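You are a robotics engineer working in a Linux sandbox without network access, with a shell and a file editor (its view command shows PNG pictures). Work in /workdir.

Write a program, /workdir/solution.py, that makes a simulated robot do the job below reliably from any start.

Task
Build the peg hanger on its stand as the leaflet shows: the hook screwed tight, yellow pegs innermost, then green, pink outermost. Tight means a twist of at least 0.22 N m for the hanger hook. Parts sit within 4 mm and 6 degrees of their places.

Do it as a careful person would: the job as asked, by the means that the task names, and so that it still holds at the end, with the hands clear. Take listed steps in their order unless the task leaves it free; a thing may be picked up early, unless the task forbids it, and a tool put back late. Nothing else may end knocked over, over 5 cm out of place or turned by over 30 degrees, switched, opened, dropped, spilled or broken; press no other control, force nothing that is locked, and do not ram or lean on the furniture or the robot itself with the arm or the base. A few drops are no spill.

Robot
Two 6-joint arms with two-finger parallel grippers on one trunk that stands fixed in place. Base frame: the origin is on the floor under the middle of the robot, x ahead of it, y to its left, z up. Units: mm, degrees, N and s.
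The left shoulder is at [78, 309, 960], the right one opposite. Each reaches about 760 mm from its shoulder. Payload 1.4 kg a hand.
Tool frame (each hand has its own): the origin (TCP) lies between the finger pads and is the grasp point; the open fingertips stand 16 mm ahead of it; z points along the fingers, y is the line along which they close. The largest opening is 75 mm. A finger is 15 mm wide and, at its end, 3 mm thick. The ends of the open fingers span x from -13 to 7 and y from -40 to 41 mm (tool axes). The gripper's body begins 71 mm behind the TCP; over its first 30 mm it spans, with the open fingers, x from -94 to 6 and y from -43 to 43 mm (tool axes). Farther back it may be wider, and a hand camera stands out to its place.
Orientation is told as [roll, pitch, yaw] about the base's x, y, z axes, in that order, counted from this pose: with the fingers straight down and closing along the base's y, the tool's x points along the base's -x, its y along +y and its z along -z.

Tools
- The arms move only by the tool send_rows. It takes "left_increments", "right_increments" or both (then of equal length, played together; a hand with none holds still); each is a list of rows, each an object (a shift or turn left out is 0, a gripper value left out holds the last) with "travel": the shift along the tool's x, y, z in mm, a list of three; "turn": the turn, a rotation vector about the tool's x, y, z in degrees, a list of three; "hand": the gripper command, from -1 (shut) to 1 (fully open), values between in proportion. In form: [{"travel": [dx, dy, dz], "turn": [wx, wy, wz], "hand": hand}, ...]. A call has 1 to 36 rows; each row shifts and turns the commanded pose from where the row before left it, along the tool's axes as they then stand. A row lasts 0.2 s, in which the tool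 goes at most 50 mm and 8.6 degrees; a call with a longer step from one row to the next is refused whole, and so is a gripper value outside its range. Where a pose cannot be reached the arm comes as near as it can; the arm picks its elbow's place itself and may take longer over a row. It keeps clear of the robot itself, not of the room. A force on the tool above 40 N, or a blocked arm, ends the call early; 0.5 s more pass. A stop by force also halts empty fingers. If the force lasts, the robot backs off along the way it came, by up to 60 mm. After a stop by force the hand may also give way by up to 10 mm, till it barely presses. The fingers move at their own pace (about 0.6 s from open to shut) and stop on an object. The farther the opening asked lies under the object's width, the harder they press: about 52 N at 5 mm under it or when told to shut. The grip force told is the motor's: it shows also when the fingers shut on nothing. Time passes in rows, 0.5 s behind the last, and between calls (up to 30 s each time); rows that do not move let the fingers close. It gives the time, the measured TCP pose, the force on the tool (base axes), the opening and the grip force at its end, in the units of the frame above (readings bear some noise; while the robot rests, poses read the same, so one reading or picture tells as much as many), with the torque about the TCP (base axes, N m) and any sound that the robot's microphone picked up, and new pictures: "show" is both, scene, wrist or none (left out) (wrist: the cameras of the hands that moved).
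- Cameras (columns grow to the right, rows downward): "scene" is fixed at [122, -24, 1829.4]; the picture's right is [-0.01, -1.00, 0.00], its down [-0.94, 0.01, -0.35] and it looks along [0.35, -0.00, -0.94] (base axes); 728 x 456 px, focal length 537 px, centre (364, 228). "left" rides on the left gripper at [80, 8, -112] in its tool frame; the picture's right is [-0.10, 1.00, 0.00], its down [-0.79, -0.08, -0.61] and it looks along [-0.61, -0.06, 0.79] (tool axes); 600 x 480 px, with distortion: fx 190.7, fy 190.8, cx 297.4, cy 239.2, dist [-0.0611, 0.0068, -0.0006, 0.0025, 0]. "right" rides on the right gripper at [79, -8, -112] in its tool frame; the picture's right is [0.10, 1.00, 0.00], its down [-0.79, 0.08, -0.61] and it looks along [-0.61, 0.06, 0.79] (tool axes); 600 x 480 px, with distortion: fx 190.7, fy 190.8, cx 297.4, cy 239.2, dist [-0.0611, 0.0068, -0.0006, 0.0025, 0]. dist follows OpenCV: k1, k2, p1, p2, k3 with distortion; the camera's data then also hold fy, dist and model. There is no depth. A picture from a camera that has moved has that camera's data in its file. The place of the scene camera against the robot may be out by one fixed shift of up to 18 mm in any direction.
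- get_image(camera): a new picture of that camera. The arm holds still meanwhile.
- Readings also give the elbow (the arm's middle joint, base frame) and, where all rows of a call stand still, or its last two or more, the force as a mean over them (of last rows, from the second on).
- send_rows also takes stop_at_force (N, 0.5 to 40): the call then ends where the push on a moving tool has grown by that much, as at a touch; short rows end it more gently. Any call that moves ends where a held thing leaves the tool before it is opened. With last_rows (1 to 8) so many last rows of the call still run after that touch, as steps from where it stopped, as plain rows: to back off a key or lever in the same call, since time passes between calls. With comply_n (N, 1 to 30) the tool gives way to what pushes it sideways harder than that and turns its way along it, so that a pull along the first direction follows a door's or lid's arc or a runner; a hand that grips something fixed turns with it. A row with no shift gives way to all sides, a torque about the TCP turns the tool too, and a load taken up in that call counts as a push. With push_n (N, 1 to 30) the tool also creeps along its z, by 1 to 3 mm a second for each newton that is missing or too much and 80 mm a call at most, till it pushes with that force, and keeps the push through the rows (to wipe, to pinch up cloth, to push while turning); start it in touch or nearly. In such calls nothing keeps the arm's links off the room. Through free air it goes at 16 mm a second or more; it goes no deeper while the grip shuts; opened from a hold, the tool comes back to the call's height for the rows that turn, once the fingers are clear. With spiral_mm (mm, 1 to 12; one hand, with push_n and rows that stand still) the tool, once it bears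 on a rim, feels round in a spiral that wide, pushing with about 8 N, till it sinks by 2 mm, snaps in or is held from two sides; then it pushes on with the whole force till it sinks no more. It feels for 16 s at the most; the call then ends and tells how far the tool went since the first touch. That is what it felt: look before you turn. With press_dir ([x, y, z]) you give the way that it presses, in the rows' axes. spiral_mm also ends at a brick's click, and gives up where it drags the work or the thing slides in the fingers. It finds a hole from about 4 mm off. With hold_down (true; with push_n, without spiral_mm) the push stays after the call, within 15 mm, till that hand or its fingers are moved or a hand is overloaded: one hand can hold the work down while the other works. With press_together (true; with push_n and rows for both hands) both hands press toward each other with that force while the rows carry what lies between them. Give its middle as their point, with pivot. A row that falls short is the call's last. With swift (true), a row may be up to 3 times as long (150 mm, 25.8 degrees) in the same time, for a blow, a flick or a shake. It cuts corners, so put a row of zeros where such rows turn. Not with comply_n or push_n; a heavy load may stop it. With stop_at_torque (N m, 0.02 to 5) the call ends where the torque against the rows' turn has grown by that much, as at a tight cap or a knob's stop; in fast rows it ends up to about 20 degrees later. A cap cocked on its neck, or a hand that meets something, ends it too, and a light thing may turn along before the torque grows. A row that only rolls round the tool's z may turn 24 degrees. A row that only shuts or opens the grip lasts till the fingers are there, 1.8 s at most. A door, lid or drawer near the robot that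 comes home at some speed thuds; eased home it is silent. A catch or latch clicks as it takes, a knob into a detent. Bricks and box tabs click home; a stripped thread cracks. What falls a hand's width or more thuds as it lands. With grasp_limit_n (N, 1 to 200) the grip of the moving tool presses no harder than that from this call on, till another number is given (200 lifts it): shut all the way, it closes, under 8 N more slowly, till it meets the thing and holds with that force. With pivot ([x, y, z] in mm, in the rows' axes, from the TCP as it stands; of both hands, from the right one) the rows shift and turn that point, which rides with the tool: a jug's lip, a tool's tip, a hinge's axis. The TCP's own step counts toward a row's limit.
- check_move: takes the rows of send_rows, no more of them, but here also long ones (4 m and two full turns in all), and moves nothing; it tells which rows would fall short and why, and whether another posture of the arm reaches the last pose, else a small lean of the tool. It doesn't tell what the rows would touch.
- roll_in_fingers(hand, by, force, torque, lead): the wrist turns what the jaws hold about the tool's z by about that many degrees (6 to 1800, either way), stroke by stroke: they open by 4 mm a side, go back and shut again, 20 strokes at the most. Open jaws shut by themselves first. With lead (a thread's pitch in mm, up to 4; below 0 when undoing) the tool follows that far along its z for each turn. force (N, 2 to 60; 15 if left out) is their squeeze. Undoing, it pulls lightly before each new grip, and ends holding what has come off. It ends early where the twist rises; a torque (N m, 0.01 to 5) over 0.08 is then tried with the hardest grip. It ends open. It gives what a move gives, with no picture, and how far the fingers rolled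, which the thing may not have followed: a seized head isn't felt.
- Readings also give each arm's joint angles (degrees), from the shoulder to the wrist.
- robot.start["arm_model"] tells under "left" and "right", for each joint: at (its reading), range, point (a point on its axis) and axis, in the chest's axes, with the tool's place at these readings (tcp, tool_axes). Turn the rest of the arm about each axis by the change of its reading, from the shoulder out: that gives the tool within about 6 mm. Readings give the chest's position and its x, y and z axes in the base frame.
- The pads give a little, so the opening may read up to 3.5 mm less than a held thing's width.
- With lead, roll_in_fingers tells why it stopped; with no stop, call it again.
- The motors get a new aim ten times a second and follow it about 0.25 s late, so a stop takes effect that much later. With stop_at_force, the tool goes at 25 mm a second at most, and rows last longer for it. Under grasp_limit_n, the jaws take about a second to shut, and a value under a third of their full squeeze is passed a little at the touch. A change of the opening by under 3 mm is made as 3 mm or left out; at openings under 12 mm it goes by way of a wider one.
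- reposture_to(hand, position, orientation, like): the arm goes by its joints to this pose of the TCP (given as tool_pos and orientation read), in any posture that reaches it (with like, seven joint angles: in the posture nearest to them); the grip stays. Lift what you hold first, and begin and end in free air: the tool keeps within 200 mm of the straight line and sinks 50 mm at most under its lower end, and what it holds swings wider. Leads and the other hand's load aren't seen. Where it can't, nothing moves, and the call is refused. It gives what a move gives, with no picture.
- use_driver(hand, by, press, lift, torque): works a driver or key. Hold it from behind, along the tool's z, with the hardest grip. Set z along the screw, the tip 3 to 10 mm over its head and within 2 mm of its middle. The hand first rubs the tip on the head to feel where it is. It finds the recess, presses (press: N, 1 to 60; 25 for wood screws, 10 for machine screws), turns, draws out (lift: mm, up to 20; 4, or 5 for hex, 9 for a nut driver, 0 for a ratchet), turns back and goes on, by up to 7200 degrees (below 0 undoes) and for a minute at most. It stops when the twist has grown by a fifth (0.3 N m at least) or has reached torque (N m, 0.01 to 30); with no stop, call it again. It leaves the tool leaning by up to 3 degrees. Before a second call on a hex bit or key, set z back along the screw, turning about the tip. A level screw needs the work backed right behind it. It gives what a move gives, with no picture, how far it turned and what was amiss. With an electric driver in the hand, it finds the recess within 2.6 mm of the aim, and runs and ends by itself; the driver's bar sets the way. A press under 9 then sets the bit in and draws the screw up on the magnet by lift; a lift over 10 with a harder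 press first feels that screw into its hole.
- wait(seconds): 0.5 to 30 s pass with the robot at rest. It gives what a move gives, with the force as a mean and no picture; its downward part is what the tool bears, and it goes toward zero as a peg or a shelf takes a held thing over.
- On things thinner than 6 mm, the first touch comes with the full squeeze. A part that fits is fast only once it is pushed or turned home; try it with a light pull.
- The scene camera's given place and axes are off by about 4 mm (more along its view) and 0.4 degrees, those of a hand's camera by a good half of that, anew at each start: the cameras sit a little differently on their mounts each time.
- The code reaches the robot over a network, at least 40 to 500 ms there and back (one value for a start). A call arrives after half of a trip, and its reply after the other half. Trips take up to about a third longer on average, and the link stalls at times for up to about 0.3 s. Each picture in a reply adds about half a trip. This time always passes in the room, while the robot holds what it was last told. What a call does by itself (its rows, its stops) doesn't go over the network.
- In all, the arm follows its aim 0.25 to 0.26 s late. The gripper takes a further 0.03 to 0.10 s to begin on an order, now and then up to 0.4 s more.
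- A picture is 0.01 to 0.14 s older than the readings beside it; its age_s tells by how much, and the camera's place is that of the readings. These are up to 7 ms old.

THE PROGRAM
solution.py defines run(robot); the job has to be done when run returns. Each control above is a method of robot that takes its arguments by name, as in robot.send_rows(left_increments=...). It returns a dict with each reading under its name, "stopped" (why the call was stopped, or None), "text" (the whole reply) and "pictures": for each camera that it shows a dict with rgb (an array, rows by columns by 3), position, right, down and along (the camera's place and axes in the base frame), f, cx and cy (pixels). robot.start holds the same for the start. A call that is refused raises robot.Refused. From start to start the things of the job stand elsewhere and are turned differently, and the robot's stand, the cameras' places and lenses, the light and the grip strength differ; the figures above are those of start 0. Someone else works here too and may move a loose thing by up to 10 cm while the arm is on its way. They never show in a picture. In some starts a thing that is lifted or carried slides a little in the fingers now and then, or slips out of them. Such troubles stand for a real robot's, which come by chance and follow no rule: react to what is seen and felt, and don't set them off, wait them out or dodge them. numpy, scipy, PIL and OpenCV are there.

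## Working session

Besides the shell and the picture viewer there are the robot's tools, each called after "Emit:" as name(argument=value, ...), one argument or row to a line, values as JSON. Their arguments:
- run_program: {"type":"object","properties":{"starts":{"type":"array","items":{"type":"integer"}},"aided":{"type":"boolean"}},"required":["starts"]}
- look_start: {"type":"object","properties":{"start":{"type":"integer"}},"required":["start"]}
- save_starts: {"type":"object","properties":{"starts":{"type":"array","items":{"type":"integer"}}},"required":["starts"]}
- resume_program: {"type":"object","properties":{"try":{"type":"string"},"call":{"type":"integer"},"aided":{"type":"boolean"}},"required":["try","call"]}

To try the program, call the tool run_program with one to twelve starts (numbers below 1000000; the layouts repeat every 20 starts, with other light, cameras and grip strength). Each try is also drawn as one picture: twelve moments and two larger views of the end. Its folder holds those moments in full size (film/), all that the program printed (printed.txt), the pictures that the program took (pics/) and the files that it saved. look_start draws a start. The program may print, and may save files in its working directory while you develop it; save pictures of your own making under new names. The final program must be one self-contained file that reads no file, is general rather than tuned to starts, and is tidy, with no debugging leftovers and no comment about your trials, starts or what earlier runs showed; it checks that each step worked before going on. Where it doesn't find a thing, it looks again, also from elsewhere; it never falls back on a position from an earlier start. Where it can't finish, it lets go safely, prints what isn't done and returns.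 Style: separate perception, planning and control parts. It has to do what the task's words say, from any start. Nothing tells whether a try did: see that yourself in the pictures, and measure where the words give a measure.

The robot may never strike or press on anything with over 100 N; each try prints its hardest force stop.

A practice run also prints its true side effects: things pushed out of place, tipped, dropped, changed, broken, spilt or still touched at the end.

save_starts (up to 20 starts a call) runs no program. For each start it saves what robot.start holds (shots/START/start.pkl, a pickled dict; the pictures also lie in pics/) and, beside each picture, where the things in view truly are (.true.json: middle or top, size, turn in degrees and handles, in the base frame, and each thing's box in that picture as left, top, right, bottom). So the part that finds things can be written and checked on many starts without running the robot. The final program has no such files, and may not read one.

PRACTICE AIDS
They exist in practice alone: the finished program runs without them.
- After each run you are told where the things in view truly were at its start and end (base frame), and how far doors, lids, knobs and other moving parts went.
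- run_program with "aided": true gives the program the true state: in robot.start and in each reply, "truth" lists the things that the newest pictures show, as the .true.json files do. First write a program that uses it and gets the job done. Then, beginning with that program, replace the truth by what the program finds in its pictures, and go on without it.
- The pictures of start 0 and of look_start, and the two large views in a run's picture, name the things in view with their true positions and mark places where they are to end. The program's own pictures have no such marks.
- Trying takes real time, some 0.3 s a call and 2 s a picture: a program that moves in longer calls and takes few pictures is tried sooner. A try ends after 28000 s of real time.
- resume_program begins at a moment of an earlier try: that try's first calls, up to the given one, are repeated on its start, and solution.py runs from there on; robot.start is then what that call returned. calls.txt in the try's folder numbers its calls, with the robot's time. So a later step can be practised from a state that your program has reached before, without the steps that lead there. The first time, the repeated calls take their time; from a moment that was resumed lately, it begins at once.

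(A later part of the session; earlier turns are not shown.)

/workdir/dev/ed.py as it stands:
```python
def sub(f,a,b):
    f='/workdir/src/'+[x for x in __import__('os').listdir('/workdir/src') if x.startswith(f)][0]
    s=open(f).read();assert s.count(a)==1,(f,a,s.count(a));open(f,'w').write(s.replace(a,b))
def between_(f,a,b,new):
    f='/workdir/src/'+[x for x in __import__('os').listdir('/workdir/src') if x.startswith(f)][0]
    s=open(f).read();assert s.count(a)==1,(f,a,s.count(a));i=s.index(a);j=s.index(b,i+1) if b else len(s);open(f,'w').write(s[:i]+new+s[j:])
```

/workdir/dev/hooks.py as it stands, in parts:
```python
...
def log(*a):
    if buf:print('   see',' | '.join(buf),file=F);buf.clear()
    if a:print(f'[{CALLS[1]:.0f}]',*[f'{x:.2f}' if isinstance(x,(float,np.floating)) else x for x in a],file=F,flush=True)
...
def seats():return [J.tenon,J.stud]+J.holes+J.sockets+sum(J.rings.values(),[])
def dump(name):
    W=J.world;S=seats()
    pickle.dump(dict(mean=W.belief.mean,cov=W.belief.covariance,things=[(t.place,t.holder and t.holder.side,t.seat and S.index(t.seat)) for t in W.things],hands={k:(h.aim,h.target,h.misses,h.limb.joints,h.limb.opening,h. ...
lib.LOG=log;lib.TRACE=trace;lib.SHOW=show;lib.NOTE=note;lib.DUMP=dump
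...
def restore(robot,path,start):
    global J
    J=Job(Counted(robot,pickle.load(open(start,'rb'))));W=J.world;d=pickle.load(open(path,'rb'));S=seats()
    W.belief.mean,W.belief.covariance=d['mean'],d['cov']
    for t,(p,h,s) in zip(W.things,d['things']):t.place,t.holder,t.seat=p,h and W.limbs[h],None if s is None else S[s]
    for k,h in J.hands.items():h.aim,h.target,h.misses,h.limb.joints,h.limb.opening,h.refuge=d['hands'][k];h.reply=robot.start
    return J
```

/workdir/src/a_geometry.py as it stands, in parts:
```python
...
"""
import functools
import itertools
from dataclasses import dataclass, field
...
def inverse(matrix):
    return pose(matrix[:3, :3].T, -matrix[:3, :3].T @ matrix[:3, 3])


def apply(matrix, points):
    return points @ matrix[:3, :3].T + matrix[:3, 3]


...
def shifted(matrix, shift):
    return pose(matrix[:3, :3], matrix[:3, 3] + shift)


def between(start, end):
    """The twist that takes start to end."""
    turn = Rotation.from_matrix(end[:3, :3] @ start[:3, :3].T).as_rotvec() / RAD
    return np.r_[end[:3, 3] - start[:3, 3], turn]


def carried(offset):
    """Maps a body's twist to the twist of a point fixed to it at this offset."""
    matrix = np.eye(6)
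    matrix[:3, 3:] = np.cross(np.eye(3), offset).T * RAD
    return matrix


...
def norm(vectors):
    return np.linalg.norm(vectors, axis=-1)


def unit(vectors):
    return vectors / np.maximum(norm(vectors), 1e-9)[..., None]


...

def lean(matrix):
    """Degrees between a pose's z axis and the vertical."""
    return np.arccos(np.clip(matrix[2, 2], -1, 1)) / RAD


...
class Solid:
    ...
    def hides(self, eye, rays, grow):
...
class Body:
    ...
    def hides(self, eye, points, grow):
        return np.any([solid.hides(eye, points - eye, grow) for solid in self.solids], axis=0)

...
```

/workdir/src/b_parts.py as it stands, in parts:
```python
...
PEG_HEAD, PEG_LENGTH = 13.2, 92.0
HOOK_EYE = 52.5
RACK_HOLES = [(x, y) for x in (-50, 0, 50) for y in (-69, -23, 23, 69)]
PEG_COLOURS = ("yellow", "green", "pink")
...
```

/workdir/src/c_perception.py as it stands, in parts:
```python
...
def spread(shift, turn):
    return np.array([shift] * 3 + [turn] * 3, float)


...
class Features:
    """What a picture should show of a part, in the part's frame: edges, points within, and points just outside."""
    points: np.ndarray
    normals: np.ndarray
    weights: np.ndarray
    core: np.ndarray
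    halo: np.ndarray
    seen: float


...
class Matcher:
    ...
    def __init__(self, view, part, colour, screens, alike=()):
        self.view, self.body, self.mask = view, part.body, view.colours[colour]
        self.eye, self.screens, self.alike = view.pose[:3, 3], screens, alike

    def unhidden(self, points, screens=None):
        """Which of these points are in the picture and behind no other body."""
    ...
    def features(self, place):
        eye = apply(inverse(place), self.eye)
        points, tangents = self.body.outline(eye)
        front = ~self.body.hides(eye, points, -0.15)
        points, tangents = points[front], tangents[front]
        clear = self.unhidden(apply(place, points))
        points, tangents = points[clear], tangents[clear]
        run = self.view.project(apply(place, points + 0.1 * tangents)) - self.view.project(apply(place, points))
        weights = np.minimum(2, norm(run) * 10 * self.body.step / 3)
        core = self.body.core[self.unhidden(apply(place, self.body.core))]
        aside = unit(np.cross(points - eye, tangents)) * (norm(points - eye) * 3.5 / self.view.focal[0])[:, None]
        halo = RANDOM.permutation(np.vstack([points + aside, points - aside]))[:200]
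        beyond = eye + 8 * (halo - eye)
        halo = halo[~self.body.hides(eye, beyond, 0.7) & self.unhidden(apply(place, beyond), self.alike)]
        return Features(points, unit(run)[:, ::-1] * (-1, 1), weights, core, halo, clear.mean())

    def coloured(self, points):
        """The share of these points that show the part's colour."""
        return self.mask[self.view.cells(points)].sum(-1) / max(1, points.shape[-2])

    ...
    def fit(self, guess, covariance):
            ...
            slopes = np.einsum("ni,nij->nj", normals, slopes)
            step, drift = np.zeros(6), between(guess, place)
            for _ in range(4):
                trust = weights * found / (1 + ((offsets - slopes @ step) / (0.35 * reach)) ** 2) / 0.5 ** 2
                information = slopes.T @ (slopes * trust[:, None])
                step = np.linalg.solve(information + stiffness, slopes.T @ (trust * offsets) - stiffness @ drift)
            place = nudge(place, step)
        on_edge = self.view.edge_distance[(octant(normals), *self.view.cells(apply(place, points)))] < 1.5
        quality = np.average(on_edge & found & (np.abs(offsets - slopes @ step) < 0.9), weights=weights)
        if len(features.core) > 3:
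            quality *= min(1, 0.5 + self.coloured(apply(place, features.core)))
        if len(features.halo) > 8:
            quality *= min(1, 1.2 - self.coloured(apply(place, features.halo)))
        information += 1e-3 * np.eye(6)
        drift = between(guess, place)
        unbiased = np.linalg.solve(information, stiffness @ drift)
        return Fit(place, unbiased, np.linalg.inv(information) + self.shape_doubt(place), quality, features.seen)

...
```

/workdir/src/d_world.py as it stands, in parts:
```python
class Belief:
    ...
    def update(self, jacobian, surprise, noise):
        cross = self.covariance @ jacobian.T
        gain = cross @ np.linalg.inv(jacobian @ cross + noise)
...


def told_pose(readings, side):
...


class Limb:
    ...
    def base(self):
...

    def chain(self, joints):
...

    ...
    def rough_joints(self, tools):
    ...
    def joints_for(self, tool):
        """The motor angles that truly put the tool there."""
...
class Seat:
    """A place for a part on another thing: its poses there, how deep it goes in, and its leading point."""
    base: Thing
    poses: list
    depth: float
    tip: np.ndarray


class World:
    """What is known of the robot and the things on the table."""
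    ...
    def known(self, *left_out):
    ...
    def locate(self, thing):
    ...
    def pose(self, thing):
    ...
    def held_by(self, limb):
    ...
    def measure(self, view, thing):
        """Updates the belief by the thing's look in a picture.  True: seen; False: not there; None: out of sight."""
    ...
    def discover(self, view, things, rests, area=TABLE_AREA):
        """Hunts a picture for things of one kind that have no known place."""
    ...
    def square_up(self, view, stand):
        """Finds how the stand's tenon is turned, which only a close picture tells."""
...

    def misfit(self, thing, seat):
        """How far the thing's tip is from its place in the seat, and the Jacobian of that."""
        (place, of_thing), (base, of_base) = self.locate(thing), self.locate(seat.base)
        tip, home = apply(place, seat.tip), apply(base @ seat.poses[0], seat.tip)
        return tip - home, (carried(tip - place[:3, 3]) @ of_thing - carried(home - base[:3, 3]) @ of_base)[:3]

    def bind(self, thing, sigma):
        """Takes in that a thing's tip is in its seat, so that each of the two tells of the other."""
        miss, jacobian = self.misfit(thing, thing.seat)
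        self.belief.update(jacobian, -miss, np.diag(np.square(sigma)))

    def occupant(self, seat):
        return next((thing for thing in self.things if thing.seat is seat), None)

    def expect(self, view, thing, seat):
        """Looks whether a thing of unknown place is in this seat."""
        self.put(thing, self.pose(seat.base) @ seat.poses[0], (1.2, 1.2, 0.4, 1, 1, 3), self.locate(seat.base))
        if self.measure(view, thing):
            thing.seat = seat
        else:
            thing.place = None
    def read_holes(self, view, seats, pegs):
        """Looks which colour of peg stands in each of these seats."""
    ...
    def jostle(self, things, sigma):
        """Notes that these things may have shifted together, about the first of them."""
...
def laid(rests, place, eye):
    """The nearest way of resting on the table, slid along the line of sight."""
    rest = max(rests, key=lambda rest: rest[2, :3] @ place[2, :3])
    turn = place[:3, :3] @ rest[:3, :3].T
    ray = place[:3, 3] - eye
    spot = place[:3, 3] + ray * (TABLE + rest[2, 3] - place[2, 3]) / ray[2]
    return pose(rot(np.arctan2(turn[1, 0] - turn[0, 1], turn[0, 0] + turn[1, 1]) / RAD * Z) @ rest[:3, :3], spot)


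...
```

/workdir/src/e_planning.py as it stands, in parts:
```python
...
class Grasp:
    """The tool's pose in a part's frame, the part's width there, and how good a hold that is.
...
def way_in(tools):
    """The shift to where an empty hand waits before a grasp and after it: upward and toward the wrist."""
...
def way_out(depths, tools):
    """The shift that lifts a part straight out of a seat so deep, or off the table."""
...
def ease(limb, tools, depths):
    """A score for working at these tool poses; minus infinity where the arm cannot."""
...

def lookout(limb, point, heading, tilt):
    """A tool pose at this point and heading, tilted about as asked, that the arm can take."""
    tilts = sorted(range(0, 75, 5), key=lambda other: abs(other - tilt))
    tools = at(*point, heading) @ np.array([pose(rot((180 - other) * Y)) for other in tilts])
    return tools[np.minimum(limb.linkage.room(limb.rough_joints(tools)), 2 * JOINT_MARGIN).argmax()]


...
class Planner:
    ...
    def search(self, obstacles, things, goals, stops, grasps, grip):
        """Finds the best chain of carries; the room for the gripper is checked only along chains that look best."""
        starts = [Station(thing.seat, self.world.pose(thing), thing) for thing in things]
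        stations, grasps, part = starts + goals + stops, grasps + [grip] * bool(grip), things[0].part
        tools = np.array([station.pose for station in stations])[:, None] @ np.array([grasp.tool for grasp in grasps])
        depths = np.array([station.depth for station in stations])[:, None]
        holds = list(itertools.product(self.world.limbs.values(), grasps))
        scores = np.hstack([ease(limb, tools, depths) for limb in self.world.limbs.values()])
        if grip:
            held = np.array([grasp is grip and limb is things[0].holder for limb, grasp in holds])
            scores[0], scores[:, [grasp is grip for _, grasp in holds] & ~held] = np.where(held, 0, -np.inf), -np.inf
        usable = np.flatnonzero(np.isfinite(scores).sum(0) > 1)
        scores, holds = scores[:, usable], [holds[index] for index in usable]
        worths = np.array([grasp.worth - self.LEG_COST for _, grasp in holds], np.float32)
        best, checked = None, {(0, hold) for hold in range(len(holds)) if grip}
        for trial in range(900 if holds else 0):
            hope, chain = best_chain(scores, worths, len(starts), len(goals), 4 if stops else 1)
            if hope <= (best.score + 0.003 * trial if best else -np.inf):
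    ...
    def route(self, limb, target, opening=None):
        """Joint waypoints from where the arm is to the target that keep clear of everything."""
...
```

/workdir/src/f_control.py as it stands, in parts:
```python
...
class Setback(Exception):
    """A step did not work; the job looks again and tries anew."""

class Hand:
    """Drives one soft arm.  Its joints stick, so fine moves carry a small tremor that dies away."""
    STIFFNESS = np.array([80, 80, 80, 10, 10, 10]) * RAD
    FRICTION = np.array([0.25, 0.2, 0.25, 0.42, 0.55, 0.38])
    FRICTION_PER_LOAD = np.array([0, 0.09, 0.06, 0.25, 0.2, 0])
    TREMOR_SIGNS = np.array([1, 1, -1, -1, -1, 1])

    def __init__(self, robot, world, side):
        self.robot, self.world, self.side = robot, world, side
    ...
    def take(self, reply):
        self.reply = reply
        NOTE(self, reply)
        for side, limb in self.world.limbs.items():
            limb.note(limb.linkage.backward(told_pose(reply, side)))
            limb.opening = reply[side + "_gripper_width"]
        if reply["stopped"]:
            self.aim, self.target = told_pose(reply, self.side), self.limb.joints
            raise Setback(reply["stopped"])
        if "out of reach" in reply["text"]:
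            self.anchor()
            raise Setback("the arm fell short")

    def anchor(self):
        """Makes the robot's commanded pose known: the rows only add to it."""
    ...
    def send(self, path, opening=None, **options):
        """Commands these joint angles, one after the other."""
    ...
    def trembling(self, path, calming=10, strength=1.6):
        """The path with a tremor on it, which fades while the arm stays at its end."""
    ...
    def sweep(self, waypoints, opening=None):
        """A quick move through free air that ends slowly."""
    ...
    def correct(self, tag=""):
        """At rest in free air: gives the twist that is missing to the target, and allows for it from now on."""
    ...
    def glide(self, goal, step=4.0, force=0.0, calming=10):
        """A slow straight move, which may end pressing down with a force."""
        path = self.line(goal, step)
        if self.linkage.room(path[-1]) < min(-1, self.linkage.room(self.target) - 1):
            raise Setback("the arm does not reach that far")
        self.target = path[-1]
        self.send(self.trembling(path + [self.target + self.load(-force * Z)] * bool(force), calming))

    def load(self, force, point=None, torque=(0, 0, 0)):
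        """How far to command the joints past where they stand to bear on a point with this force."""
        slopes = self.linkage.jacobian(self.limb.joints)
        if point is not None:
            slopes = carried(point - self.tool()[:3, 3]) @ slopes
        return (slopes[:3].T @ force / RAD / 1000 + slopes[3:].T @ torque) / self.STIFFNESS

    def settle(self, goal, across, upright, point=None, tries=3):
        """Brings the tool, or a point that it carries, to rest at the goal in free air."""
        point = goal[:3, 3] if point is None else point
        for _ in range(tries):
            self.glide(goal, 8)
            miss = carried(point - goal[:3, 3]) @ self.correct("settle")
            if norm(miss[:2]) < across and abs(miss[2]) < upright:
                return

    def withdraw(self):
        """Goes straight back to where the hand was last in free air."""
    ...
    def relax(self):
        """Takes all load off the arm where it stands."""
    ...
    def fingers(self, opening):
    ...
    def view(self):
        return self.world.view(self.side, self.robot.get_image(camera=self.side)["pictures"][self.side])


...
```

```bash
cd /workdir; cat runs/019_start20/solution.py; grep -v '   see' runs/019_start20/log.txt | cut -c1-220; cat dev/h3.py
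```

```text
import sys;sys.path.insert(0,'/workdir/dev')
import hooks
from hooks import *
def heading(T):return np.degrees(np.arctan2(-T[0,1],T[1,1]))
def run(robot):
    J=restore(robot,'/workdir/dev/s20_arms.pkl','/workdir/dev/s20_start.pkl');W=J.world;H=J.hands['left'];hook=J.hook
    try:
        c=J.plan([hook],J.stud,[]);J.pick(c)
        local=min(J.stud.poses,key=lambda l:abs(heading(W.pose(J.hub)@l@inverse(W.grip(hook)))-14))
        def rel():
            R=inverse(W.pose(J.hub))@W.pose(hook);return R[:3,3],round(yawof(R),1),round(lean(R),1),'hub lean',round(lean(W.pose(J.hub)),1)
        def tool_for(z,yaw=0):return W.pose(J.hub)@at(z=z,yaw=yaw)@local@inverse(W.grip(hook))
        J.go(H,tool_for(22));J.look(H,J.hub)
        for i in range(2):H.settle(tool_for(9),1,3);J.look(H,J.hub);log('hover',*rel())
        for i in range(3):
            H.glide(tool_for(-4),2,1+i);J.look(H,J.hub);log('down',*rel(),H.reply['left_ft_force'],H.reply['left_torque'])
        dump('onstud')
        z=rel()[0][2]-local[2,3]
        for a in (30,60,90):
            path=[H.limb.joints_for(tool_for(z-1,-b)) for b in np.arange(a-27,a+1,3)];H.target=path[-1]
            H.send(H.trembling([q+H.load(-3*Z) for q in path],5));J.look(H,J.hub);log('turn',a,*rel(),H.reply['left_ft_force'],H.reply['left_torque'],H.target-H.limb.joints)
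        dump('turned')
    except Exception:log(traceback.format_exc())
[0] PLAN white hook left -1.69 44 [664.74 236.5  739.94] [531.42  -1.01 875.26] True [ 0.69  0.18 -0.71]
[458]   miss sweep left [ 2.14  0.58  1.43  0.11 -0.57 -0.02] [ 1.2  -0.06  1.09] [  1.64  47.73  77.19  11.01  75.08 -11.42]
[458] pick [ 22.86  -7.84 -50.6    0.01  -0.78  -0.28] [-0.05  0.07  0.02 -0.11 -0.07 -0.28]
[463]   miss settle left [ 0.35 -0.07  0.29  0.01 -0.26 -0.13] [1.7  0.1  1.47] [  2.33  57.53  71.41   6.79  75.31 -11.05]
[463] pick [ 0.98 -0.37 -0.3  -0.29 -0.3  -0.02] [-0.18  0.11 -0.   -0.18 -0.14 -0.21]
[466] shut 43.80 44
[476]   miss sweep left [-0.    0.42 -0.81 -0.17 -0.49  0.06] [ 1.48 -0.38  3.19] [ 38.9   48.93  47.47  54.75 123.38  50.08]
[480]   miss settle left [-0.16 -0.25  1.34 -0.36 -0.67 -0.01] [ 1.59 -0.31  3.22] [ 38.91  47.58  52.92  50.03 123.18  49.4 ]
[480] hover [-0.71  0.34 57.49] -29.80 0.80 hub lean 0.80
[484]   miss settle left [ 1.81  0.04  1.6  -0.2  -0.96  0.06] [ 1.54 -0.38  3.62] [ 38.87  47.37  53.25  49.78 122.99  49.26]
[487]   miss settle left [ 1.31  0.34  0.8  -0.27 -0.78  0.16] [ 2.07 -0.37  4.09] [ 38.87  47.37  53.25  49.78 122.99  49.26]
[490]   miss settle left [-0.99  0.34 -3.   -0.13 -0.51  0.17] [ 2.44 -0.26  4.26] [ 38.87  47.37  53.25  49.78 122.99  49.26]
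[490] hover [ 0.38  0.13 62.11] -30.40 0.70 hub lean 0.80
[496] down [-0.19  0.39 50.1 ] -30.20 0.30 hub lean 0.80 [-1.5, 1.0, 0.1] [0.0, 0.0, 0.01]
[500] down [ 0.22  0.91 50.02] -30.30 0.50 hub lean 0.80 [1.4, -1.4, 3.6] [0.12, 0.02, -0.01]
[504] down [ 0.11  0.85 50.07] -30.30 0.40 hub lean 0.80 [0.9, -0.4, 3.0] [0.09, 0.02, -0.05]
[504] DUMP onstud call 21 real 276 cpu 7
[508] turn 30 [ 0.51  0.57 49.63] -58.60 0.30 hub lean 0.80 [2.0, -1.3, 2.5] [0.04, -0.07, 0.06] [ 0.01 -0.59  1.33 -1.21 -0.33  0.01]
[513] turn 60 [-0.35  0.52 49.34] -89.60 0.40 hub lean 0.70 [-3.5, 0.2, 1.0] [-0.01, -0.18, 0.06] [-0.01 -0.4   0.94 -1.14 -0.33  0.17]
[517] turn 90 [ 0.6   0.51 50.03] -120.20 0.40 hub lean 0.80 [-0.5, -0.8, 0.8] [0.0, -0.17, 0.05] [-0.1  -0.64  1.47 -1.41 -0.49  0.37]
[517] DUMP turned call 27 real 292 cpu 8
"""dry run of the planner on the saved layouts"""
import sys;sys.path.insert(0,'/workdir/dev')
from lib import *
import json
print({p.name:(len(g),sum(x.plain for x in g)) for p,g in GRASPS.items()})
def d(M,c):
    t=M@c.grasp.tool;return f'az{np.degrees(np.arctan2(t[0,1]*-1,t[1,1])):.0f}/{np.degrees(np.arccos(-t[2,2])):.0f}'
def mount(W,P,things,seat,stops=()):
    out=[]
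    for leg in range(5):
        t=time.time();c=P.plan(things,seat,[s for s in stops if s is not seat and not W.occupant(s)])
        if c is None:out.append(f'NONE {time.time()-t:.0f}s');break
        out.append(f"{c.limb.side[0]} {c.score:.1f} w{c.grasp.width:.0f} {d(W.pose(c.thing),c)}>{d(c.goal.pose,c)}"+('' if c.goal.seat is seat else f'@{c.goal.pose[0,3]:.0f},{c.goal.pose[1,3]:.0f},{yawof(c.goal.pose):.0f}')+f' {time.time()-t:.0f}s')
        W.put(c.thing,c.goal.pose,np.zeros(6));c.thing.seat=c.goal.seat
        if c.goal.seat is seat:things.remove(c.thing);break
    return ' | '.join(out)
pegs='p' in sys.argv
for n in map(int,[a for a in sys.argv[1:] if a!='p']):
    st=pickle.load(open(f'/workdir/shots/{n}/start.pkl','rb'));W=World(st);tr=json.load(open(f'/workdir/shots/{n}/pics/000_scene.true.json'))['things']
    def add(p,c,M):t=W.new(p,c);W.put(t,M,np.zeros(6));return t
    stand=add(STAND,'wood',at(535,0,740,45));hub=[add(HUB,'white',at(*t['centre'][:2],740,t['yaw'])) for t in tr if 'hub' in t['name']] or [add(HUB,'white',at(600,180,740))]
    arms=[add(ARM,'blue',at(*t['centre'][:2],776,t['yaw'])) for t in tr if 'arm' in t['name']];A=list(arms);H=hub[0]
    rack=add(RACK,'wood',at(510,-300,740))
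    if len(arms)==4:M=W.pose(arms[0]).copy();M[:3,3]=np.mean([W.pose(a)[:3,3] for a in arms],0);M[2,3]=740;add(RAILS,'wood',M)
    P=Planner(W)
    print(n,'hub',W.pose(H)[:2,3].round(),mount(W,P,hub,Seat(stand,[at(z=POST_TOP,yaw=a) for a in range(0,360,90)],13,0)))
    W.put(H,at(535,0,740+POST_TOP,45),np.zeros(6))
    print('  arms yaw',round(yawof(W.pose(arms[0]))),len(arms))
    for y in (270,0,180,90)[:len(arms)]:print('   ',y+45,mount(W,P,arms,Seat(H,[at(yaw=y)@at(SOCKET-TONGUE,0,HUB_TOP+ARM_THICK)],20,0)))
    if pegs:
        add(HOOK,'white',at(535,0,740+POST_TOP+36.9,20))
        def ps(b,x,y,z):return Seat(b,[at(x,y,z+PEG_HEAD,a) for a in range(0,360,15)],79,0)
        rs=[ps(rack,x,y,RACK_TOP) for x,y in RACK_HOLES];PG=[]
        for i,s in enumerate(RANDOM.permutation(rs)):t=add(PEG,PEG_COLOURS[i%3],W.pose(rack)@s.poses[0]);t.seat=s;PG.append(t)
        for c,x in zip(PEG_COLOURS,RINGS):
            rings=sorted([ps(a,x,0,0) for a in A],key=lambda s:-W.pose(s.base)[0,3]-.3*W.pose(s.base)[1,3]);pp=[t for t in PG if t.colour==c]
            for s in rings:print('   ',c,(W.pose(s.base)@s.poses[0])[:2,3].round(),mount(W,P,pp,s,rings+rs))
```

```bash
cd /workdir/dev; cp -r ../src ../src_bak1; python - <<'EOF'
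from ed import *
# perception: outer edges count more, white things may lie in shade
sub('c_','''    """What a picture should show of a part, in the part's frame: edges, points within, and points just outside."""
    points: np.ndarray
    normals: np.ndarray
    weights: np.ndarray
''','''    """What a picture should show of a part, in the part's frame: edges, points within, and points just outside."""
    points: np.ndarray
    normals: np.ndarray
    weights: np.ndarray
    outer: np.ndarray
''')
between_('c_','        halo = RANDOM.permutation(np.vstack([points + aside','\n    def coloured','''        beyond = eye + 8 * (np.vstack([points + aside, points - aside]) - eye)
        outside = ~self.body.hides(eye, beyond, 0.7)
        beyond = RANDOM.permutation(beyond[outside])[:100]
        halo = eye + (beyond[self.unhidden(apply(place, beyond), self.alike)] - eye) / 8
        return Features(points, unit(run)[:, ::-1] * (-1, 1), weights, outside.reshape(2, -1).any(0), core, halo, clear.mean())
''')
sub('c_','''        quality = np.average(on_edge & found & (np.abs(offsets - slopes @ step) < 0.9), weights=weights)
        if len(features.core) > 3:
            quality *= min(1, 0.5 + self.coloured''','''        quality = np.average(on_edge & found & (np.abs(offsets - slopes @ step) < 0.9),
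                             weights=weights * np.where(features.outer, 1, 0.35))
        if len(features.core) > 3:
            quality *= min(1, self.shaded + self.coloured''')
sub('c_','''        self.eye, self.screens, self.alike = view.pose[:3, 3], screens, alike
''','''        self.eye, self.screens, self.alike = view.pose[:3, 3], screens, alike
        self.shaded = 0.75 if colour == "white" and view.camera != "scene" else 0.5
''')
sub('a_','''def lean(matrix):''','''def yaw_of(matrix):
    return np.arctan2(matrix[1, 0] - matrix[0, 1], matrix[0, 0] + matrix[1, 1]) / RAD


def swung(matrix, centre, angle):
    """The pose turned about an upright axis."""
    return at(*centre, angle) @ at(*-centre) @ matrix


def lean(matrix):''')
sub('b_','HOOK_EYE = 52.5\n','HOOK_EYE, HOOK_HOME, THREAD_PITCH = 52.5, HUB_TOP + ARM_THICK, 2.5\n')
sub('d_','''    turn = place[:3, :3] @ rest[:3, :3].T
''','')
sub('d_','rot(np.arctan2(turn[1, 0] - turn[0, 1], turn[0, 0] + turn[1, 1]) / RAD * Z) @ rest','rot(yaw_of(place @ inverse(rest)) * Z) @ rest')
sub('d_','''    """A place for a part on another thing: its poses there, how deep it goes in, and its leading point."""
    base: Thing
    poses: list
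    depth: float
    tip: np.ndarray
''','''    """A place for a part on another thing: its poses there, how deep it goes in, its leading point,
    and how far it has to be screwed on before it stays."""
    base: Thing
    poses: list
    depth: float
    tip: np.ndarray
    screw: float = 0
''')
between_('d_','    def misfit(self','    def occupant','''    def misfit(self, thing, seat):
        """How far the thing is from its place at the seat's mouth, and the Jacobian of that."""
        (place, of_thing), (base, of_base) = self.locate(thing), self.locate(seat.base)
        point, home = (apply(frame, seat.tip + seat.depth * Z) for frame in (place, base @ seat.poses[0]))
        return point - home, (carried(point - place[:3, 3]) @ of_thing - carried(home - base[:3, 3]) @ of_base)[:3]

    def filled(self, seat):
        """Whether a thing sits in the seat, straight and all the way down."""
        thing = self.occupant(seat)
        if thing is None:
            return False
        miss = self.misfit(thing, seat)[0]
        return norm(miss[:2]) < 4 and miss[2] < 4.5 and lean(inverse(self.pose(seat.base)) @ self.pose(thing)) < 8

    def bind(self, thing):
        """Takes in that a thing is in its seat, so that each of the two tells of the other."""
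        miss, jacobian = self.misfit(thing, thing.seat)
        self.belief.update(jacobian, -miss, np.diag([0.6, 0.6, 1.2]) ** 2)

''')
# planning
sub('e_','''def lookout(limb''','''def free_turn(limb, tool, centre):
    """How many degrees the arm can swing the tool clockwise round an upright axis."""
    room = limb.linkage.room(limb.rough_joints(np.array([swung(tool, centre, -angle) for angle in range(130)])))
    return int(np.cumprod(room > 2).sum())


def lookout(limb''')
sub('e_','''        if grip:
            held = ''','''        for index, goal in enumerate(goals, len(starts)):
            if goal.seat.screw:
                screwed = swung(tools[index], goal.pose[:3, 3], -goal.seat.screw)
                scores[index] += np.hstack([ease(limb, screwed, goal.depth) for limb in self.world.limbs.values()])
        if grip:
            held = ''')
# control
sub('f_','''            self.aim, self.target = told_pose(reply, self.side), self.limb.joints
            raise Setback(reply["stopped"])
''','''            self.aim, self.target = told_pose(reply, self.side), self.limb.joints
            raise (Resistance if "torque grew" in reply["stopped"] else Setback)(reply["stopped"])
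''')
sub('f_','''class Hand:''','''class Resistance(Setback):
    """A turn has met with the torque at which it was to stop."""


class Hand:''')
sub('f_','''        self.send(self.trembling(path + [self.target + self.load(-force * Z)] * bool(force), calming))
''','''        self.send(self.trembling(path + [self.pressing(self.target, force)] * bool(force), calming))

    def turn(self, centre, angle, force, stop_at_torque=None):
        """Swings the tool round an upright axis while it presses down; with no torque to stop at, it trembles."""
        start, count = self.limb.chain(self.target)[0], int(abs(angle) / 3) + 1
        path = [self.limb.joints_for(swung(start, centre, angle * (row + 1) / count)) for row in range(count)]
        self.target, path = path[-1], [self.pressing(joints, force) for joints in path]
        if stop_at_torque:
            self.send(path, stop_at_torque=stop_at_torque)
        else:
            self.send(self.trembling(path, 7))
''')
between_('f_','    def load(self','    def settle','''    def pressing(self, joints, force):
        """The command, a little past these angles, at which the tool bears down with this force."""
        return joints - self.linkage.jacobian(joints)[2] * force / RAD / 1000 / self.STIFFNESS

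''')
EOF
cat > ../src/g_job.py <<'EOF'


# ======================================================================================
# The job
# ======================================================================================

PARKED = np.array([-55.0, 5, 95, 80, 90, 0])
QUARTERS, ALL_ROUND = range(0, 360, 90), range(0, 360, 15)
# Where a hand goes to look, told for the left one: x, y, z, heading and tilt.
FIRST_LOOKOUTS = ((370, 250, 960, 0, 35), (450, 330, 930, -50, 30), (400, 110, 910, -15, 40))
MORE_LOOKOUTS = ((560, 300, 930, -10, 40), (520, 170, 1000, -20, 15), (430, 30, 1000, -45, 10), (430, 420, 930, 25, 30))
# The same, from the foot of the stand.
HANGER_LOOKOUTS = ((-110, 40, 200, -10, 35), (-10, 130, 200, -65, 35))
# The torque read includes the joints' friction, so the hook is pulled well past the 0.22 N m that make it tight.
SNUG, TIGHT, AMPLY_TIGHT = 0.2, 0.35, 0.48


def peg_seat(base, x, y, z):
    return Seat(base, [at(x, y, z + PEG_HEAD, yaw) for yaw in ALL_ROUND], PEG_LENGTH - PEG_HEAD, -PEG_LENGTH * Z)


@dataclass
class Step:
    """One step of the job: how to tell that it is done, how to work on it, and how many goes it may take."""
    name: str
    done: callable
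    work: callable
    goes: int


class Job:
    def __init__(self, robot):
        self.robot, self.world = robot, World(robot.start)
        self.planner = Planner(self.world)
        self.hands = {side: Hand(robot, self.world, side) for side in self.world.limbs}
        new = self.world.new
        self.leaflet, self.rack, self.stand = new(LEAFLET, "white"), new(RACK, "wood"), new(STAND, "wood", loose=False)
        self.hub, self.hook, self.rails = new(HUB, "white"), new(HOOK, "white"), new(RAILS, "wood")
        self.arms = [new(ARM, "blue") for _ in range(4)]
        self.pegs = [new(PEG, colour) for colour in PEG_COLOURS for _ in range(4)]
        self.holes = [peg_seat(self.rack, x, y, RACK_TOP) for x, y in RACK_HOLES]
        self.tenon = Seat(self.stand, [at(z=POST_TOP, yaw=yaw) for yaw in QUARTERS], TENON_TOP - POST_TOP, np.zeros(3))
        self.sockets = [Seat(self.hub, [at(yaw=yaw) @ at(SOCKET - TONGUE, 0, HUB_TOP + ARM_THICK)],
                             -TONGUE_END - ARM_THICK, np.array([TONGUE, 0, TONGUE_END])) for yaw in QUARTERS]
        self.stud = Seat(self.hub, [at(z=STUD_TOP - 1.5, yaw=yaw) for yaw in ALL_ROUND], 1.5, np.zeros(3), screw=70)
        self.rings = {colour: [peg_seat(arm, x, 0, 0) for arm in self.arms] for colour, x in zip(PEG_COLOURS, RINGS)}
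        self.surveyed = self.inspected = self.tight = False
        self.screwed, self.latest = 0.0, None

    # ---- The leaflet's steps

    def steps(self):
        def mounting(name, things, seats, spare=()):
            locked = not spare and self.screwed > 150
            return Step(name, lambda: locked or all(map(self.world.filled, seats)), lambda: self.mount(things, seats, spare),
                        10 + 5 * len(seats))

        yield Step("find the parts", lambda: self.surveyed, self.survey, 4)
        yield mounting("put the hub on the stand", [self.hub], [self.tenon])
        yield mounting("put the arms into the hub", self.arms, self.sockets)
        yield Step("check the arms", lambda: self.inspected or self.hook.holder or self.screwed, self.inspect, 8)
        yield mounting("put the hook on the hub", [self.hook], [self.stud])
        yield Step("screw the hook tight", lambda: self.tight, self.tighten, 10)
        for colour in PEG_COLOURS:
            pegs = [peg for peg in self.pegs if peg.colour == colour]
            yield mounting(f"hang the {colour} pegs", pegs, self.rings[colour], self.holes)
        yield Step("check the hanger", lambda: self.inspected, self.inspect, 8)

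    def open_steps(self):
        return [step for step in self.steps() if not step.done()]

    def build(self):
        """Works on the first open step, and after a setback gets clear and goes on, until all is done or one will not go."""
        goes = collections.Counter()
        for step in iter(lambda: next(iter(self.open_steps()), None), None):
            goes[step.name] += 1
            if goes[step.name] > step.goes:
                break
            DUMP(f"{step.name.replace(' ', '_')}_{goes[step.name]}")
            self.attempt(step.work)
        for _ in range(4):
            if self.attempt(self.finish):
                break
        for step in self.open_steps():
            print("Not done:", step.name)

    def attempt(self, work):
        try:
            self.recover()
            work()
            return True
        except (Setback, self.robot.Refused) as setback:
            print("Setback:", setback)
            LOG("SETBACK", setback)
            return False

    def finish(self):
        for hand in self.hands.values():
            self.park(hand)

    def next_seat(self, seats, things):
        """The seat to fill next: opposite a filled one, to keep the hanger level, or else the farthest."""
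        world = self.world
        supply = np.mean([world.pose(thing)[:3, 3] for thing in things if thing.place is not None], axis=0)

        def urgency(seat):
            spot = apply(world.pose(seat.base), seat.poses[0][:3, 3])
            opposite = seats[(seats.index(seat) + 2) % len(seats)]
            return world.occupant(seat) is not None, world.filled(opposite), spot[0] + 0.3 * norm(spot - supply)

        return max((seat for seat in seats if not world.filled(seat)), key=urgency)

    def mount(self, things, seats, spare):
        """Carries one of the things to the next seat or, where no single grasp will do, a stage nearer to it."""
        world = self.world
        carry, held = None, next((thing for thing in self.things_held()), None)
        if not held:
            self.find(things)
            if all(map(world.filled, seats)):
                return
        seat = self.next_seat(seats, things)
        if not held:
            free = [world.occupant(seat)] if world.occupant(seat) else [thing for thing in things if thing.seat not in seats]
            carry = self.plan(free, seat, spare)
            self.pick(carry)
            held = carry.thing
        if not carry or not self.still_possible(carry):
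            carry = self.plan([held], seat, spare, Grasp(inverse(world.grip(held)), held.holder.opening + 1, 1.3))
        self.place(carry)

    def things_held(self):
        return [thing for thing in self.world.things if thing.holder]

    def plan(self, things, seat, stopovers, grip=None):
        carry = self.planner.plan(things, seat, [other for other in stopovers if not self.world.occupant(other)], grip)
        if carry is None:
            raise Setback(f"no way to bring the {things[0]} to its place")
        LOG("PLAN", carry.thing, carry.limb.side, carry.score, carry.grasp.width, self.world.pose(carry.thing)[:3, 3], carry.goal.pose[:3, 3], carry.goal.seat is seat, (carry.goal.pose @ carry.grasp.tool)[:3, 2])
        return carry

    def still_possible(self, carry):
        """Whether the thing sits in the fingers about as planned."""
        grip = self.world.grip(carry.thing)
        slip = between(carry.grasp.tool, inverse(grip))
        LOG("grip", slip)
        return norm(slip[:3]) < 4 and norm(slip[3:]) < 5 and np.isfinite(
            ease(carry.limb, (carry.goal.pose @ inverse(grip))[None], carry.goal.depth)[0])

    def recover(self):
        """Lets go of nothing that is held, but gets both hands into free air."""
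        for hand in self.hands.values():
            held = self.world.held_by(hand.limb)
            if held and hand.limb.opening < 3:
                held.place = held.holder = held = None
            if hand.refuge is not None:
                if not held:
                    hand.fingers(min(FULL_OPENING, max(hand.limb.opening + 10, 30)))
                hand.withdraw()

    # ---- The hook

    def tighten(self):
        """Screws the hook down by quarter turns, with a new grip for each."""
        world, hand = self.world, self.hands["left"]
        for stroke in range(32):
            hook = world.pose(self.hook)
            upright = at(*hook[:3, 3], yaw_of(hook))
            grasp = max((grasp for grasp in GRASPS[HOOK] if grasp.plain),
                        key=lambda grasp: free_turn(hand.limb, upright @ grasp.tool, hook[:3, 3]))
            tool = upright @ grasp.tool
            refuge = shifted(tool, 1.4 * way_in(tool))
            if not stroke:
                self.go(hand, refuge, FULL_OPENING)
                self.look_at_hanger(hand, self.hook)
            hand.refuge = hand.limb.joints_for(refuge)
            hand.glide(tool, 12 if stroke else 8, calming=7)
            hand.correct()
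            for attempt in range(3):
                self.look_at_hanger(hand, self.hook)
                tool = pose(upright[:3, :3], world.pose(self.hook)[:3, 3]) @ grasp.tool
                LOG("hook", self.screwed, (inverse(world.pose(self.hub)) @ world.pose(self.hook))[:3, 3], between(hand.tool(), tool), yaw_of(world.pose(self.hub)))
                if norm(between(hand.tool(), tool)[:3]) < 2.2 + 0.5 * attempt:
                    break
                hand.settle(tool, 1.5, 2, tries=2)
            self.shut(hand, self.hook, grasp)
            self.stroke(hand, grasp)
            hand.relax()
            hand.fingers(FULL_OPENING)
            if self.tight:
                return self.retire(hand, self.hook)
        raise Setback("the hook does not come tight")

    def stroke(self, hand, grasp):
        """Turns the hook as far as the arm can swing, or until it is tight."""
        world, before = self.world, hand.tool()
        centre = world.pose(self.hook)[:3, 3]
        height = apply(inverse(world.pose(self.hub)), centre)[2]
        try:
            hand.turn(centre, -np.clip(free_turn(hand.limb, before, centre) - 12, 2, 95), 2.5, SNUG)
        except Resistance:
            self.tight = self.pull_tight(hand, centre)
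        finally:
            angle = -between(before, hand.tool())[5]
            self.screwed += angle
            hub = world.locate(self.hub)
            local = at(z=max(HOOK_HOME, height - THREAD_PITCH * angle / 360),
                       yaw=yaw_of(inverse(hub[0]) @ hand.tool() @ inverse(grasp.tool)))
            world.put(self.hook, hub[0] @ local, (0.5, 0.5, 0.7, 0.7, 0.7, 3), hub)
            self.hook.seat = self.stud
            LOG("stroke", angle, hand.reply[hand.side + "_torque"], hand.reply[hand.side + "_ft_force"])

    def pull_tight(self, hand, centre):
        """Turns on by small steps while the torque rises; False if it does not, or the arm can go no farther."""
        torques = []
        while len(torques) < 14 and free_turn(hand.limb, hand.tool(), centre) > 3:
            hand.turn(centre, -2, 0)
            torques.append(hand.reply[hand.side + "_torque"][2])
            LOG("pull", torques[-1], hand.limb.opening)
            if min(torques[-2:]) > TIGHT and (torques[-1] > AMPLY_TIGHT or sum(np.greater(torques, TIGHT)) > 4):
                return True
        return False

    # ---- Looking

    def search(self, view, fallen=False):
        """Hunts a picture for all things whose place is unknown."""
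        world = self.world
        for thing in (self.leaflet, self.rack, self.stand):
            world.discover(view, [thing], thing.part.rests)
        for things, rest in (([self.hub], at()), ([self.hook], at()), (self.arms, ON_RAILS)):
            world.discover(view, things, [rest])
            if fallen:
                world.discover(view, things, things[0].part.rests)
        if self.rack.place is not None:
            world.read_holes(view, self.holes, self.pegs)
        for colour in PEG_COLOURS if fallen else ():
            world.discover(view, [peg for peg in self.pegs if peg.colour == colour], PEG.rests)

    def overview(self):
        for hand in self.hands.values():
            self.park(hand)
        return self.world.view("scene", self.robot.get_image(camera="scene")["pictures"]["scene"])

    def visits(self, lookouts, origin=(0, 0, 0)):
        """Brings each hand in turn to each of these places."""
        for side, sign in (("right", -1), ("left", 1)):
            hand = self.hands[side]
            for x, y, z, heading, tilt in lookouts:
                self.go(hand, lookout(hand.limb, np.add(origin, (x, sign * y, z)), sign * heading, tilt), FULL_OPENING)
                yield hand

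    def tour(self, lookouts):
        """Hand pictures from these places, in which all that is known is measured."""
        world = self.world
        for hand in self.visits(lookouts):
            view = hand.view()
            for thing in sorted(world.known(), key=lambda thing: (thing is not self.stand, thing.part is PEG)):
                if norm(world.pose(thing)[:3, 3] - view.told[:3, 3]) < 480 or thing is self.stand:
                    world.measure(view, thing)
            yield view
            SHOW(view, world.known())

    def survey(self):
        world = self.world
        for hand in self.hands.values():
            hand.anchor()
            hand.sweep([PARKED])
        self.search(self.overview())
        for view in self.tour(FIRST_LOOKOUTS):
            self.search(view)
        self.find([self.stand, self.rack, self.hub, self.hook, *self.arms, *self.pegs])
        self.study_stand(self.hands["left"])
        middle = np.mean([world.pose(arm)[:3, 3] for arm in self.arms], axis=0)
        world.put(self.rails, at(*middle[:2], TABLE, yaw_of(world.pose(self.arms[0]))), RESTING, world.locate(self.arms[0]))
        self.surveyed = True

    def study_stand(self, hand):
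        for index, heading in enumerate((-20, -55)):
            self.go(hand, lookout(hand.limb, self.world.pose(self.stand)[:3, 3] + (TENON_TOP + 35) * Z, heading, 35), FULL_OPENING)
            view = hand.view()
            if not self.world.measure(view, self.stand):
                raise Setback("the stand is not where it seemed")
            if not index:
                self.world.square_up(view, self.stand)
            SHOW(view, [self.stand])
            LOG("STAND", self.world.pose(self.stand)[:3, 3], yaw_of(self.world.pose(self.stand)))

    def inspect(self):
        """Looks at the hanger from all sides; a part that no picture shows in its place counts as lost."""
        parts = self.hanger()
        looks = [self.look_at_hanger(hand, *parts) for hand in self.visits(HANGER_LOOKOUTS, self.world.pose(self.stand)[:3, 3])]
        for part in parts:
            verdicts = [seen[part] for seen in looks]
            LOG("INSPECT", part, verdicts, self.world.misfit(part, part.seat)[0], lean(inverse(self.world.pose(part.seat.base)) @ self.world.pose(part)))
            if False in verdicts and True not in verdicts and (part.part is PEG or not self.screwed):
                self.lose(part, "is no longer in its place")
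        self.inspected = True

    def find(self, things):
        """Looks for those things whose place is unknown, from above and then with each hand."""
        if all(thing.place is not None for thing in things):
            return
        LOG("FIND", [str(thing) for thing in things if thing.place is None])
        for view in itertools.chain([self.overview()], self.tour(MORE_LOOKOUTS), self.tour(FIRST_LOOKOUTS)):
            self.search(view, fallen=True)
            SHOW(view, self.world.known())
            if all(thing.place is not None for thing in things):
                return
        raise Setback(f"the {next(thing for thing in things if thing.place is None)} is nowhere to be seen")

    def look(self, hand, *things):
        """Takes a hand's picture and measures the stand, these things and the held one."""
        self.latest, held = hand.view(), self.world.held_by(hand.limb)
        things = dict.fromkeys(thing for thing in (self.stand, *things, held) if thing and thing.place is not None)
        seen = {thing: self.world.measure(self.latest, thing) for thing in things}
        SHOW(self.latest, things)
        return seen

    def look_at_hanger(self, hand, *things):
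        """The same for the hanger, which sits loosely on the stand and may have rocked."""
        frame = [thing for thing in self.hanger() if thing.part in (HUB, ARM)]
        if frame:
            self.world.jostle(self.hanger(), (0.1, 0.1, 0.1, 0.7, 0.7, 1))
        return self.look(hand, *sorted(frame, key=lambda thing: thing is self.hub), *things)

    def look_at_seat(self, hand, seat, *things):
        if seat is None or seat in self.holes:
            return self.look(hand, seat and seat.base, *things)
        return self.look_at_hanger(hand, *things)

    def lose(self, thing, why):
        """Forgets where a thing was, hunts the latest picture for it, and breaks off the step."""
        thing.place = thing.seat = thing.holder = None
        self.search(self.latest)
        raise Setback(f"the {thing} {why}")

    def nearby(self, thing, count=2):
        place = self.world.pose(thing)[:3, 3]
        others = [other for other in self.world.known(thing, self.leaflet, self.rails) if not other.holder]
        return sorted(others, key=lambda other: norm(self.world.pose(other)[:3, 3] - place))[:count]

    def hanger(self):
        """The parts that are on the stand, the hub first."""
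        return [thing for thing in (self.hub, *self.arms, self.hook, *self.pegs) if thing.seat and thing.seat not in self.holes]

    # ---- Moving

    def go(self, hand, tool, opening=None):
        for other in self.hands.values():
            if other is not hand:
                self.park(other)
        self.travel(hand, hand.limb.joints_for(tool), opening)

    def travel(self, hand, joints, opening=None):
        waypoints = self.planner.route(hand.limb, joints, opening)
        if waypoints is None:
            raise Setback("no clear way")
        hand.sweep(waypoints, opening)

    def park(self, hand):
        if np.abs(hand.target - PARKED).max() > 3:
            self.travel(hand, PARKED)

    @staticmethod
    def standoff(tool, thing):
        """Where an empty hand waits before it takes the thing at this pose, and after it lets go."""
        return shifted(tool, way_in(tool) * (1 if thing.part in (PEG, ARM) else 1.4))

    def retire(self, hand, thing):
        hand.refuge = hand.limb.joints_for(self.standoff(hand.tool(), thing))
        hand.withdraw()

    def shut(self, hand, thing, grasp):
        hand.fingers(0)
        LOG("shut", hand.limb.opening, grasp.width)
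        if not -4 < hand.limb.opening - grasp.width < 2.5:
            raise Setback(f"the fingers missed the {thing}")

    def pick(self, carry):
        world, hand, thing, grasp = self.world, self.hands[carry.limb.side], carry.thing, carry.grasp
        planned, seat = world.pose(thing) @ grasp.tool, thing.seat
        away = way_out(seat.depth if seat else 0, planned)
        self.go(hand, self.standoff(planned, thing), grasp.opening)
        hand.refuge = hand.target
        for attempt in range(4):
            seen = self.look_at_seat(hand, seat, *self.nearby(thing), thing)[thing]
            if not seen and not attempt:
                self.lose(thing, "is not where it was")
            goal = world.pose(thing) @ grasp.tool
            moved, miss = between(planned, goal), between(hand.tool(), goal)
            LOG("pick", miss, moved)
            if seen is False or norm(moved[:3]) > 8 or norm(moved[3:]) > 8:
                raise Setback(f"the {thing} has moved")
            if norm(miss[:2]) < 1.8 + 0.3 * attempt and abs(miss[2]) < 1.3 + 0.3 * attempt:
                break
            hand.settle(goal, 1.8, 1.5)
        self.shut(hand, thing, grasp)
        place, jacobian = world.locate(thing)
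        tool = hand.tool()
        centred = shifted(place, tool[:3, 1] * (tool[:3, 1] @ (tool[:3, 3] - (place @ grasp.tool)[:3, 3])))
        world.put(thing, centred, spread(1.2, 2), (place, jacobian), hand.limb)
        hand.refuge = hand.limb.joints_for(shifted(hand.tool(), away))
        hand.withdraw()
        self.check_grip(hand, thing)

    def check_grip(self, hand, thing, seat=None):
        seen = self.look_at_seat(hand, seat)[thing]
        if hand.limb.opening < 3 or seen is False:
            raise Setback(f"the {thing} is not in the fingers as it should be")

    def place(self, carry):
        world, hand, thing, seat = self.world, self.hands[carry.limb.side], carry.thing, carry.goal.seat
        if seat:
            local = min(seat.poses, key=lambda local: norm(between(world.pose(seat.base) @ local, carry.goal.pose)))
            self.insert(hand, thing, seat, local)
        else:
            self.set_down(hand, thing, carry.goal.pose)
        place, jacobian = world.locate(thing)
        world.put(thing, place, spread(1.2, 2), (place, jacobian))
        thing.seat, self.inspected = seat, False
        if seat is self.stud:
            self.screwed = 0.0
            self.stroke(hand, carry.grasp)
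        hand.relax()
        hand.fingers(carry.grasp.opening)
        if thing in self.hanger():
            world.jostle(self.hanger(), (0.3, 0.3, 0.2, 1.5, 1.5, 1))
        self.retire(hand, thing)
        if self.look_at_seat(hand, seat, thing)[thing] is False:
            self.lose(thing, "did not stay where it was put")
        LOG("PLACED", thing, between(carry.goal.pose, world.pose(thing)), seat and world.misfit(thing, seat)[0], seat and lean(inverse(world.pose(seat.base)) @ world.pose(thing)), seat and world.filled(seat))
        if seat and world.filled(seat):
            world.bind(thing)

    def set_down(self, hand, thing, goal):
        tool = goal @ inverse(self.world.grip(thing))
        self.go(hand, shifted(tool, 0.7 * way_out(0, tool)))
        hand.refuge = hand.target
        self.check_grip(hand, thing)
        hand.glide(shifted(goal, -2 * Z) @ inverse(self.world.grip(thing)), 4, 1)

    def insert(self, hand, thing, seat, local):
        """Lines a held thing up over its seat by sight, and works it in with a light touch."""
        world = self.world

        def lined_up(rise, aside=np.zeros(3), yaw=0):
            return world.pose(seat.base) @ pose(position=rise * Z + aside) @ local @ shifted(at(yaw=yaw), seat.tip) @ at(*-seat.tip)

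        def tool_for(*offset):
            return lined_up(*offset) @ inverse(world.grip(thing))

        def tip_miss():
            return apply(inverse(lined_up(0)) @ world.pose(thing), seat.tip) - seat.tip

        def hover(slack):
            for attempt in range(4):
                hand.settle(tool_for(seat.depth + 8), slack, 3.5, apply(lined_up(seat.depth + 8), seat.tip), 2)
                self.check_grip(hand, thing, seat)
                LOG("hover", tip_miss(), between(lined_up(0), world.pose(thing))[3:])
                if norm(tip_miss()[:2]) < slack + 0.3 * attempt:
                    return

        def sink(rise, stride, patience):
            """Goes down until the tip is no higher than this; where it is held up, tries a little aside."""
            for stall in range(patience):
                aside, yaw = next(probes) if stall or rise else (np.zeros(3), 0)
                before = np.inf
                while tip_miss()[2] < before - 2:
                    before = tip_miss()[2]
                    hand.glide(tool_for(max(rise, before - stride), aside, yaw), stride / 6, 1 + stall / 2, 5)
                    self.look_at_seat(hand, seat)
                    LOG("sink", stall, tip_miss(), between(lined_up(0), world.pose(thing))[3:])
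                    if tip_miss()[2] < rise + 2.5:
                        return True
            return False

        probes = ((rot(137 * n * Z) @ X * 0.6 * np.sqrt(n), (0, 0, 2, -2)[n % 4] * (1 + n // 4)) for n in itertools.count())
        self.go(hand, tool_for(seat.depth + 18))
        hand.refuge = hand.target
        self.check_grip(hand, thing, seat)
        for _ in range(5):
            hover({PEG: 2.5, HOOK: 1}.get(thing.part, 1.5))
            if sink(max(seat.depth - 6, 0), 16, 2):
                probes = ((rot(137 * n * Z) @ X * 0.6 * np.sqrt(n), 0) for n in itertools.count())
                if sink(0, 14 + seat.depth / 5, 6):
                    return
                break
        raise Setback(f"the {thing} does not go in")


def run(robot):
    Job(robot).build()


def SHOW(*arguments):
    pass


def DUMP(*arguments):
    pass
EOF
python - <<'EOF'
from ed import *
sub('a_','import functools\n','import collections\nimport functools\n')
s=open('hooks.py').read()
s=s.replace("def dump(name):\n    W=J.world;S=seats()\n    pickle.dump(dict(","def dump(name):\n    W=J.world;S=seats();name=f'd{J.robot.calls:04d}_{name}'\n    pickle.dump(dict(flags={k:getattr(J,k) for k in('surveyed','inspected','tight','screwed')},")
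s=s.replace("    for k,h in J.hands.items():h.aim","    J.__dict__.update(d.get('flags',{}))\n    for k,h in J.hands.items():h.aim")
open('hooks.py','w').write(s)
EOF
cd ..; cp runs/021_start20/c4.pkl dev/s20_c4.pkl
cat > solution.py <<'EOF'
import sys;sys.path.insert(0,'/workdir/dev')
import hooks
from hooks import *
def run(robot):
    J=restore(robot,'/workdir/dev/s20_c4.pkl','/workdir/dev/s20_start.pkl');W=J.world;H=J.hands['left'];hook=J.hook
    try:
        J.surveyed=J.tight=True;J.screwed=2100
        H.relax();H.fingers(75);p,j=W.locate(hook);W.put(hook,p,spread(1,1.5),(p,j));hook.seat=J.stud
        J.retire(H,hook)
        steps=J.steps;J.steps=lambda:[Step(s.name,s.done,s.work,7) for s in steps() if 'green' not in s.name and 'pink' not in s.name]
        J.build()
    except Exception:log(traceback.format_exc())
EOF
python -c "import sys;sys.path.insert(0,'dev');import lib"
```

```text
(no output)
```

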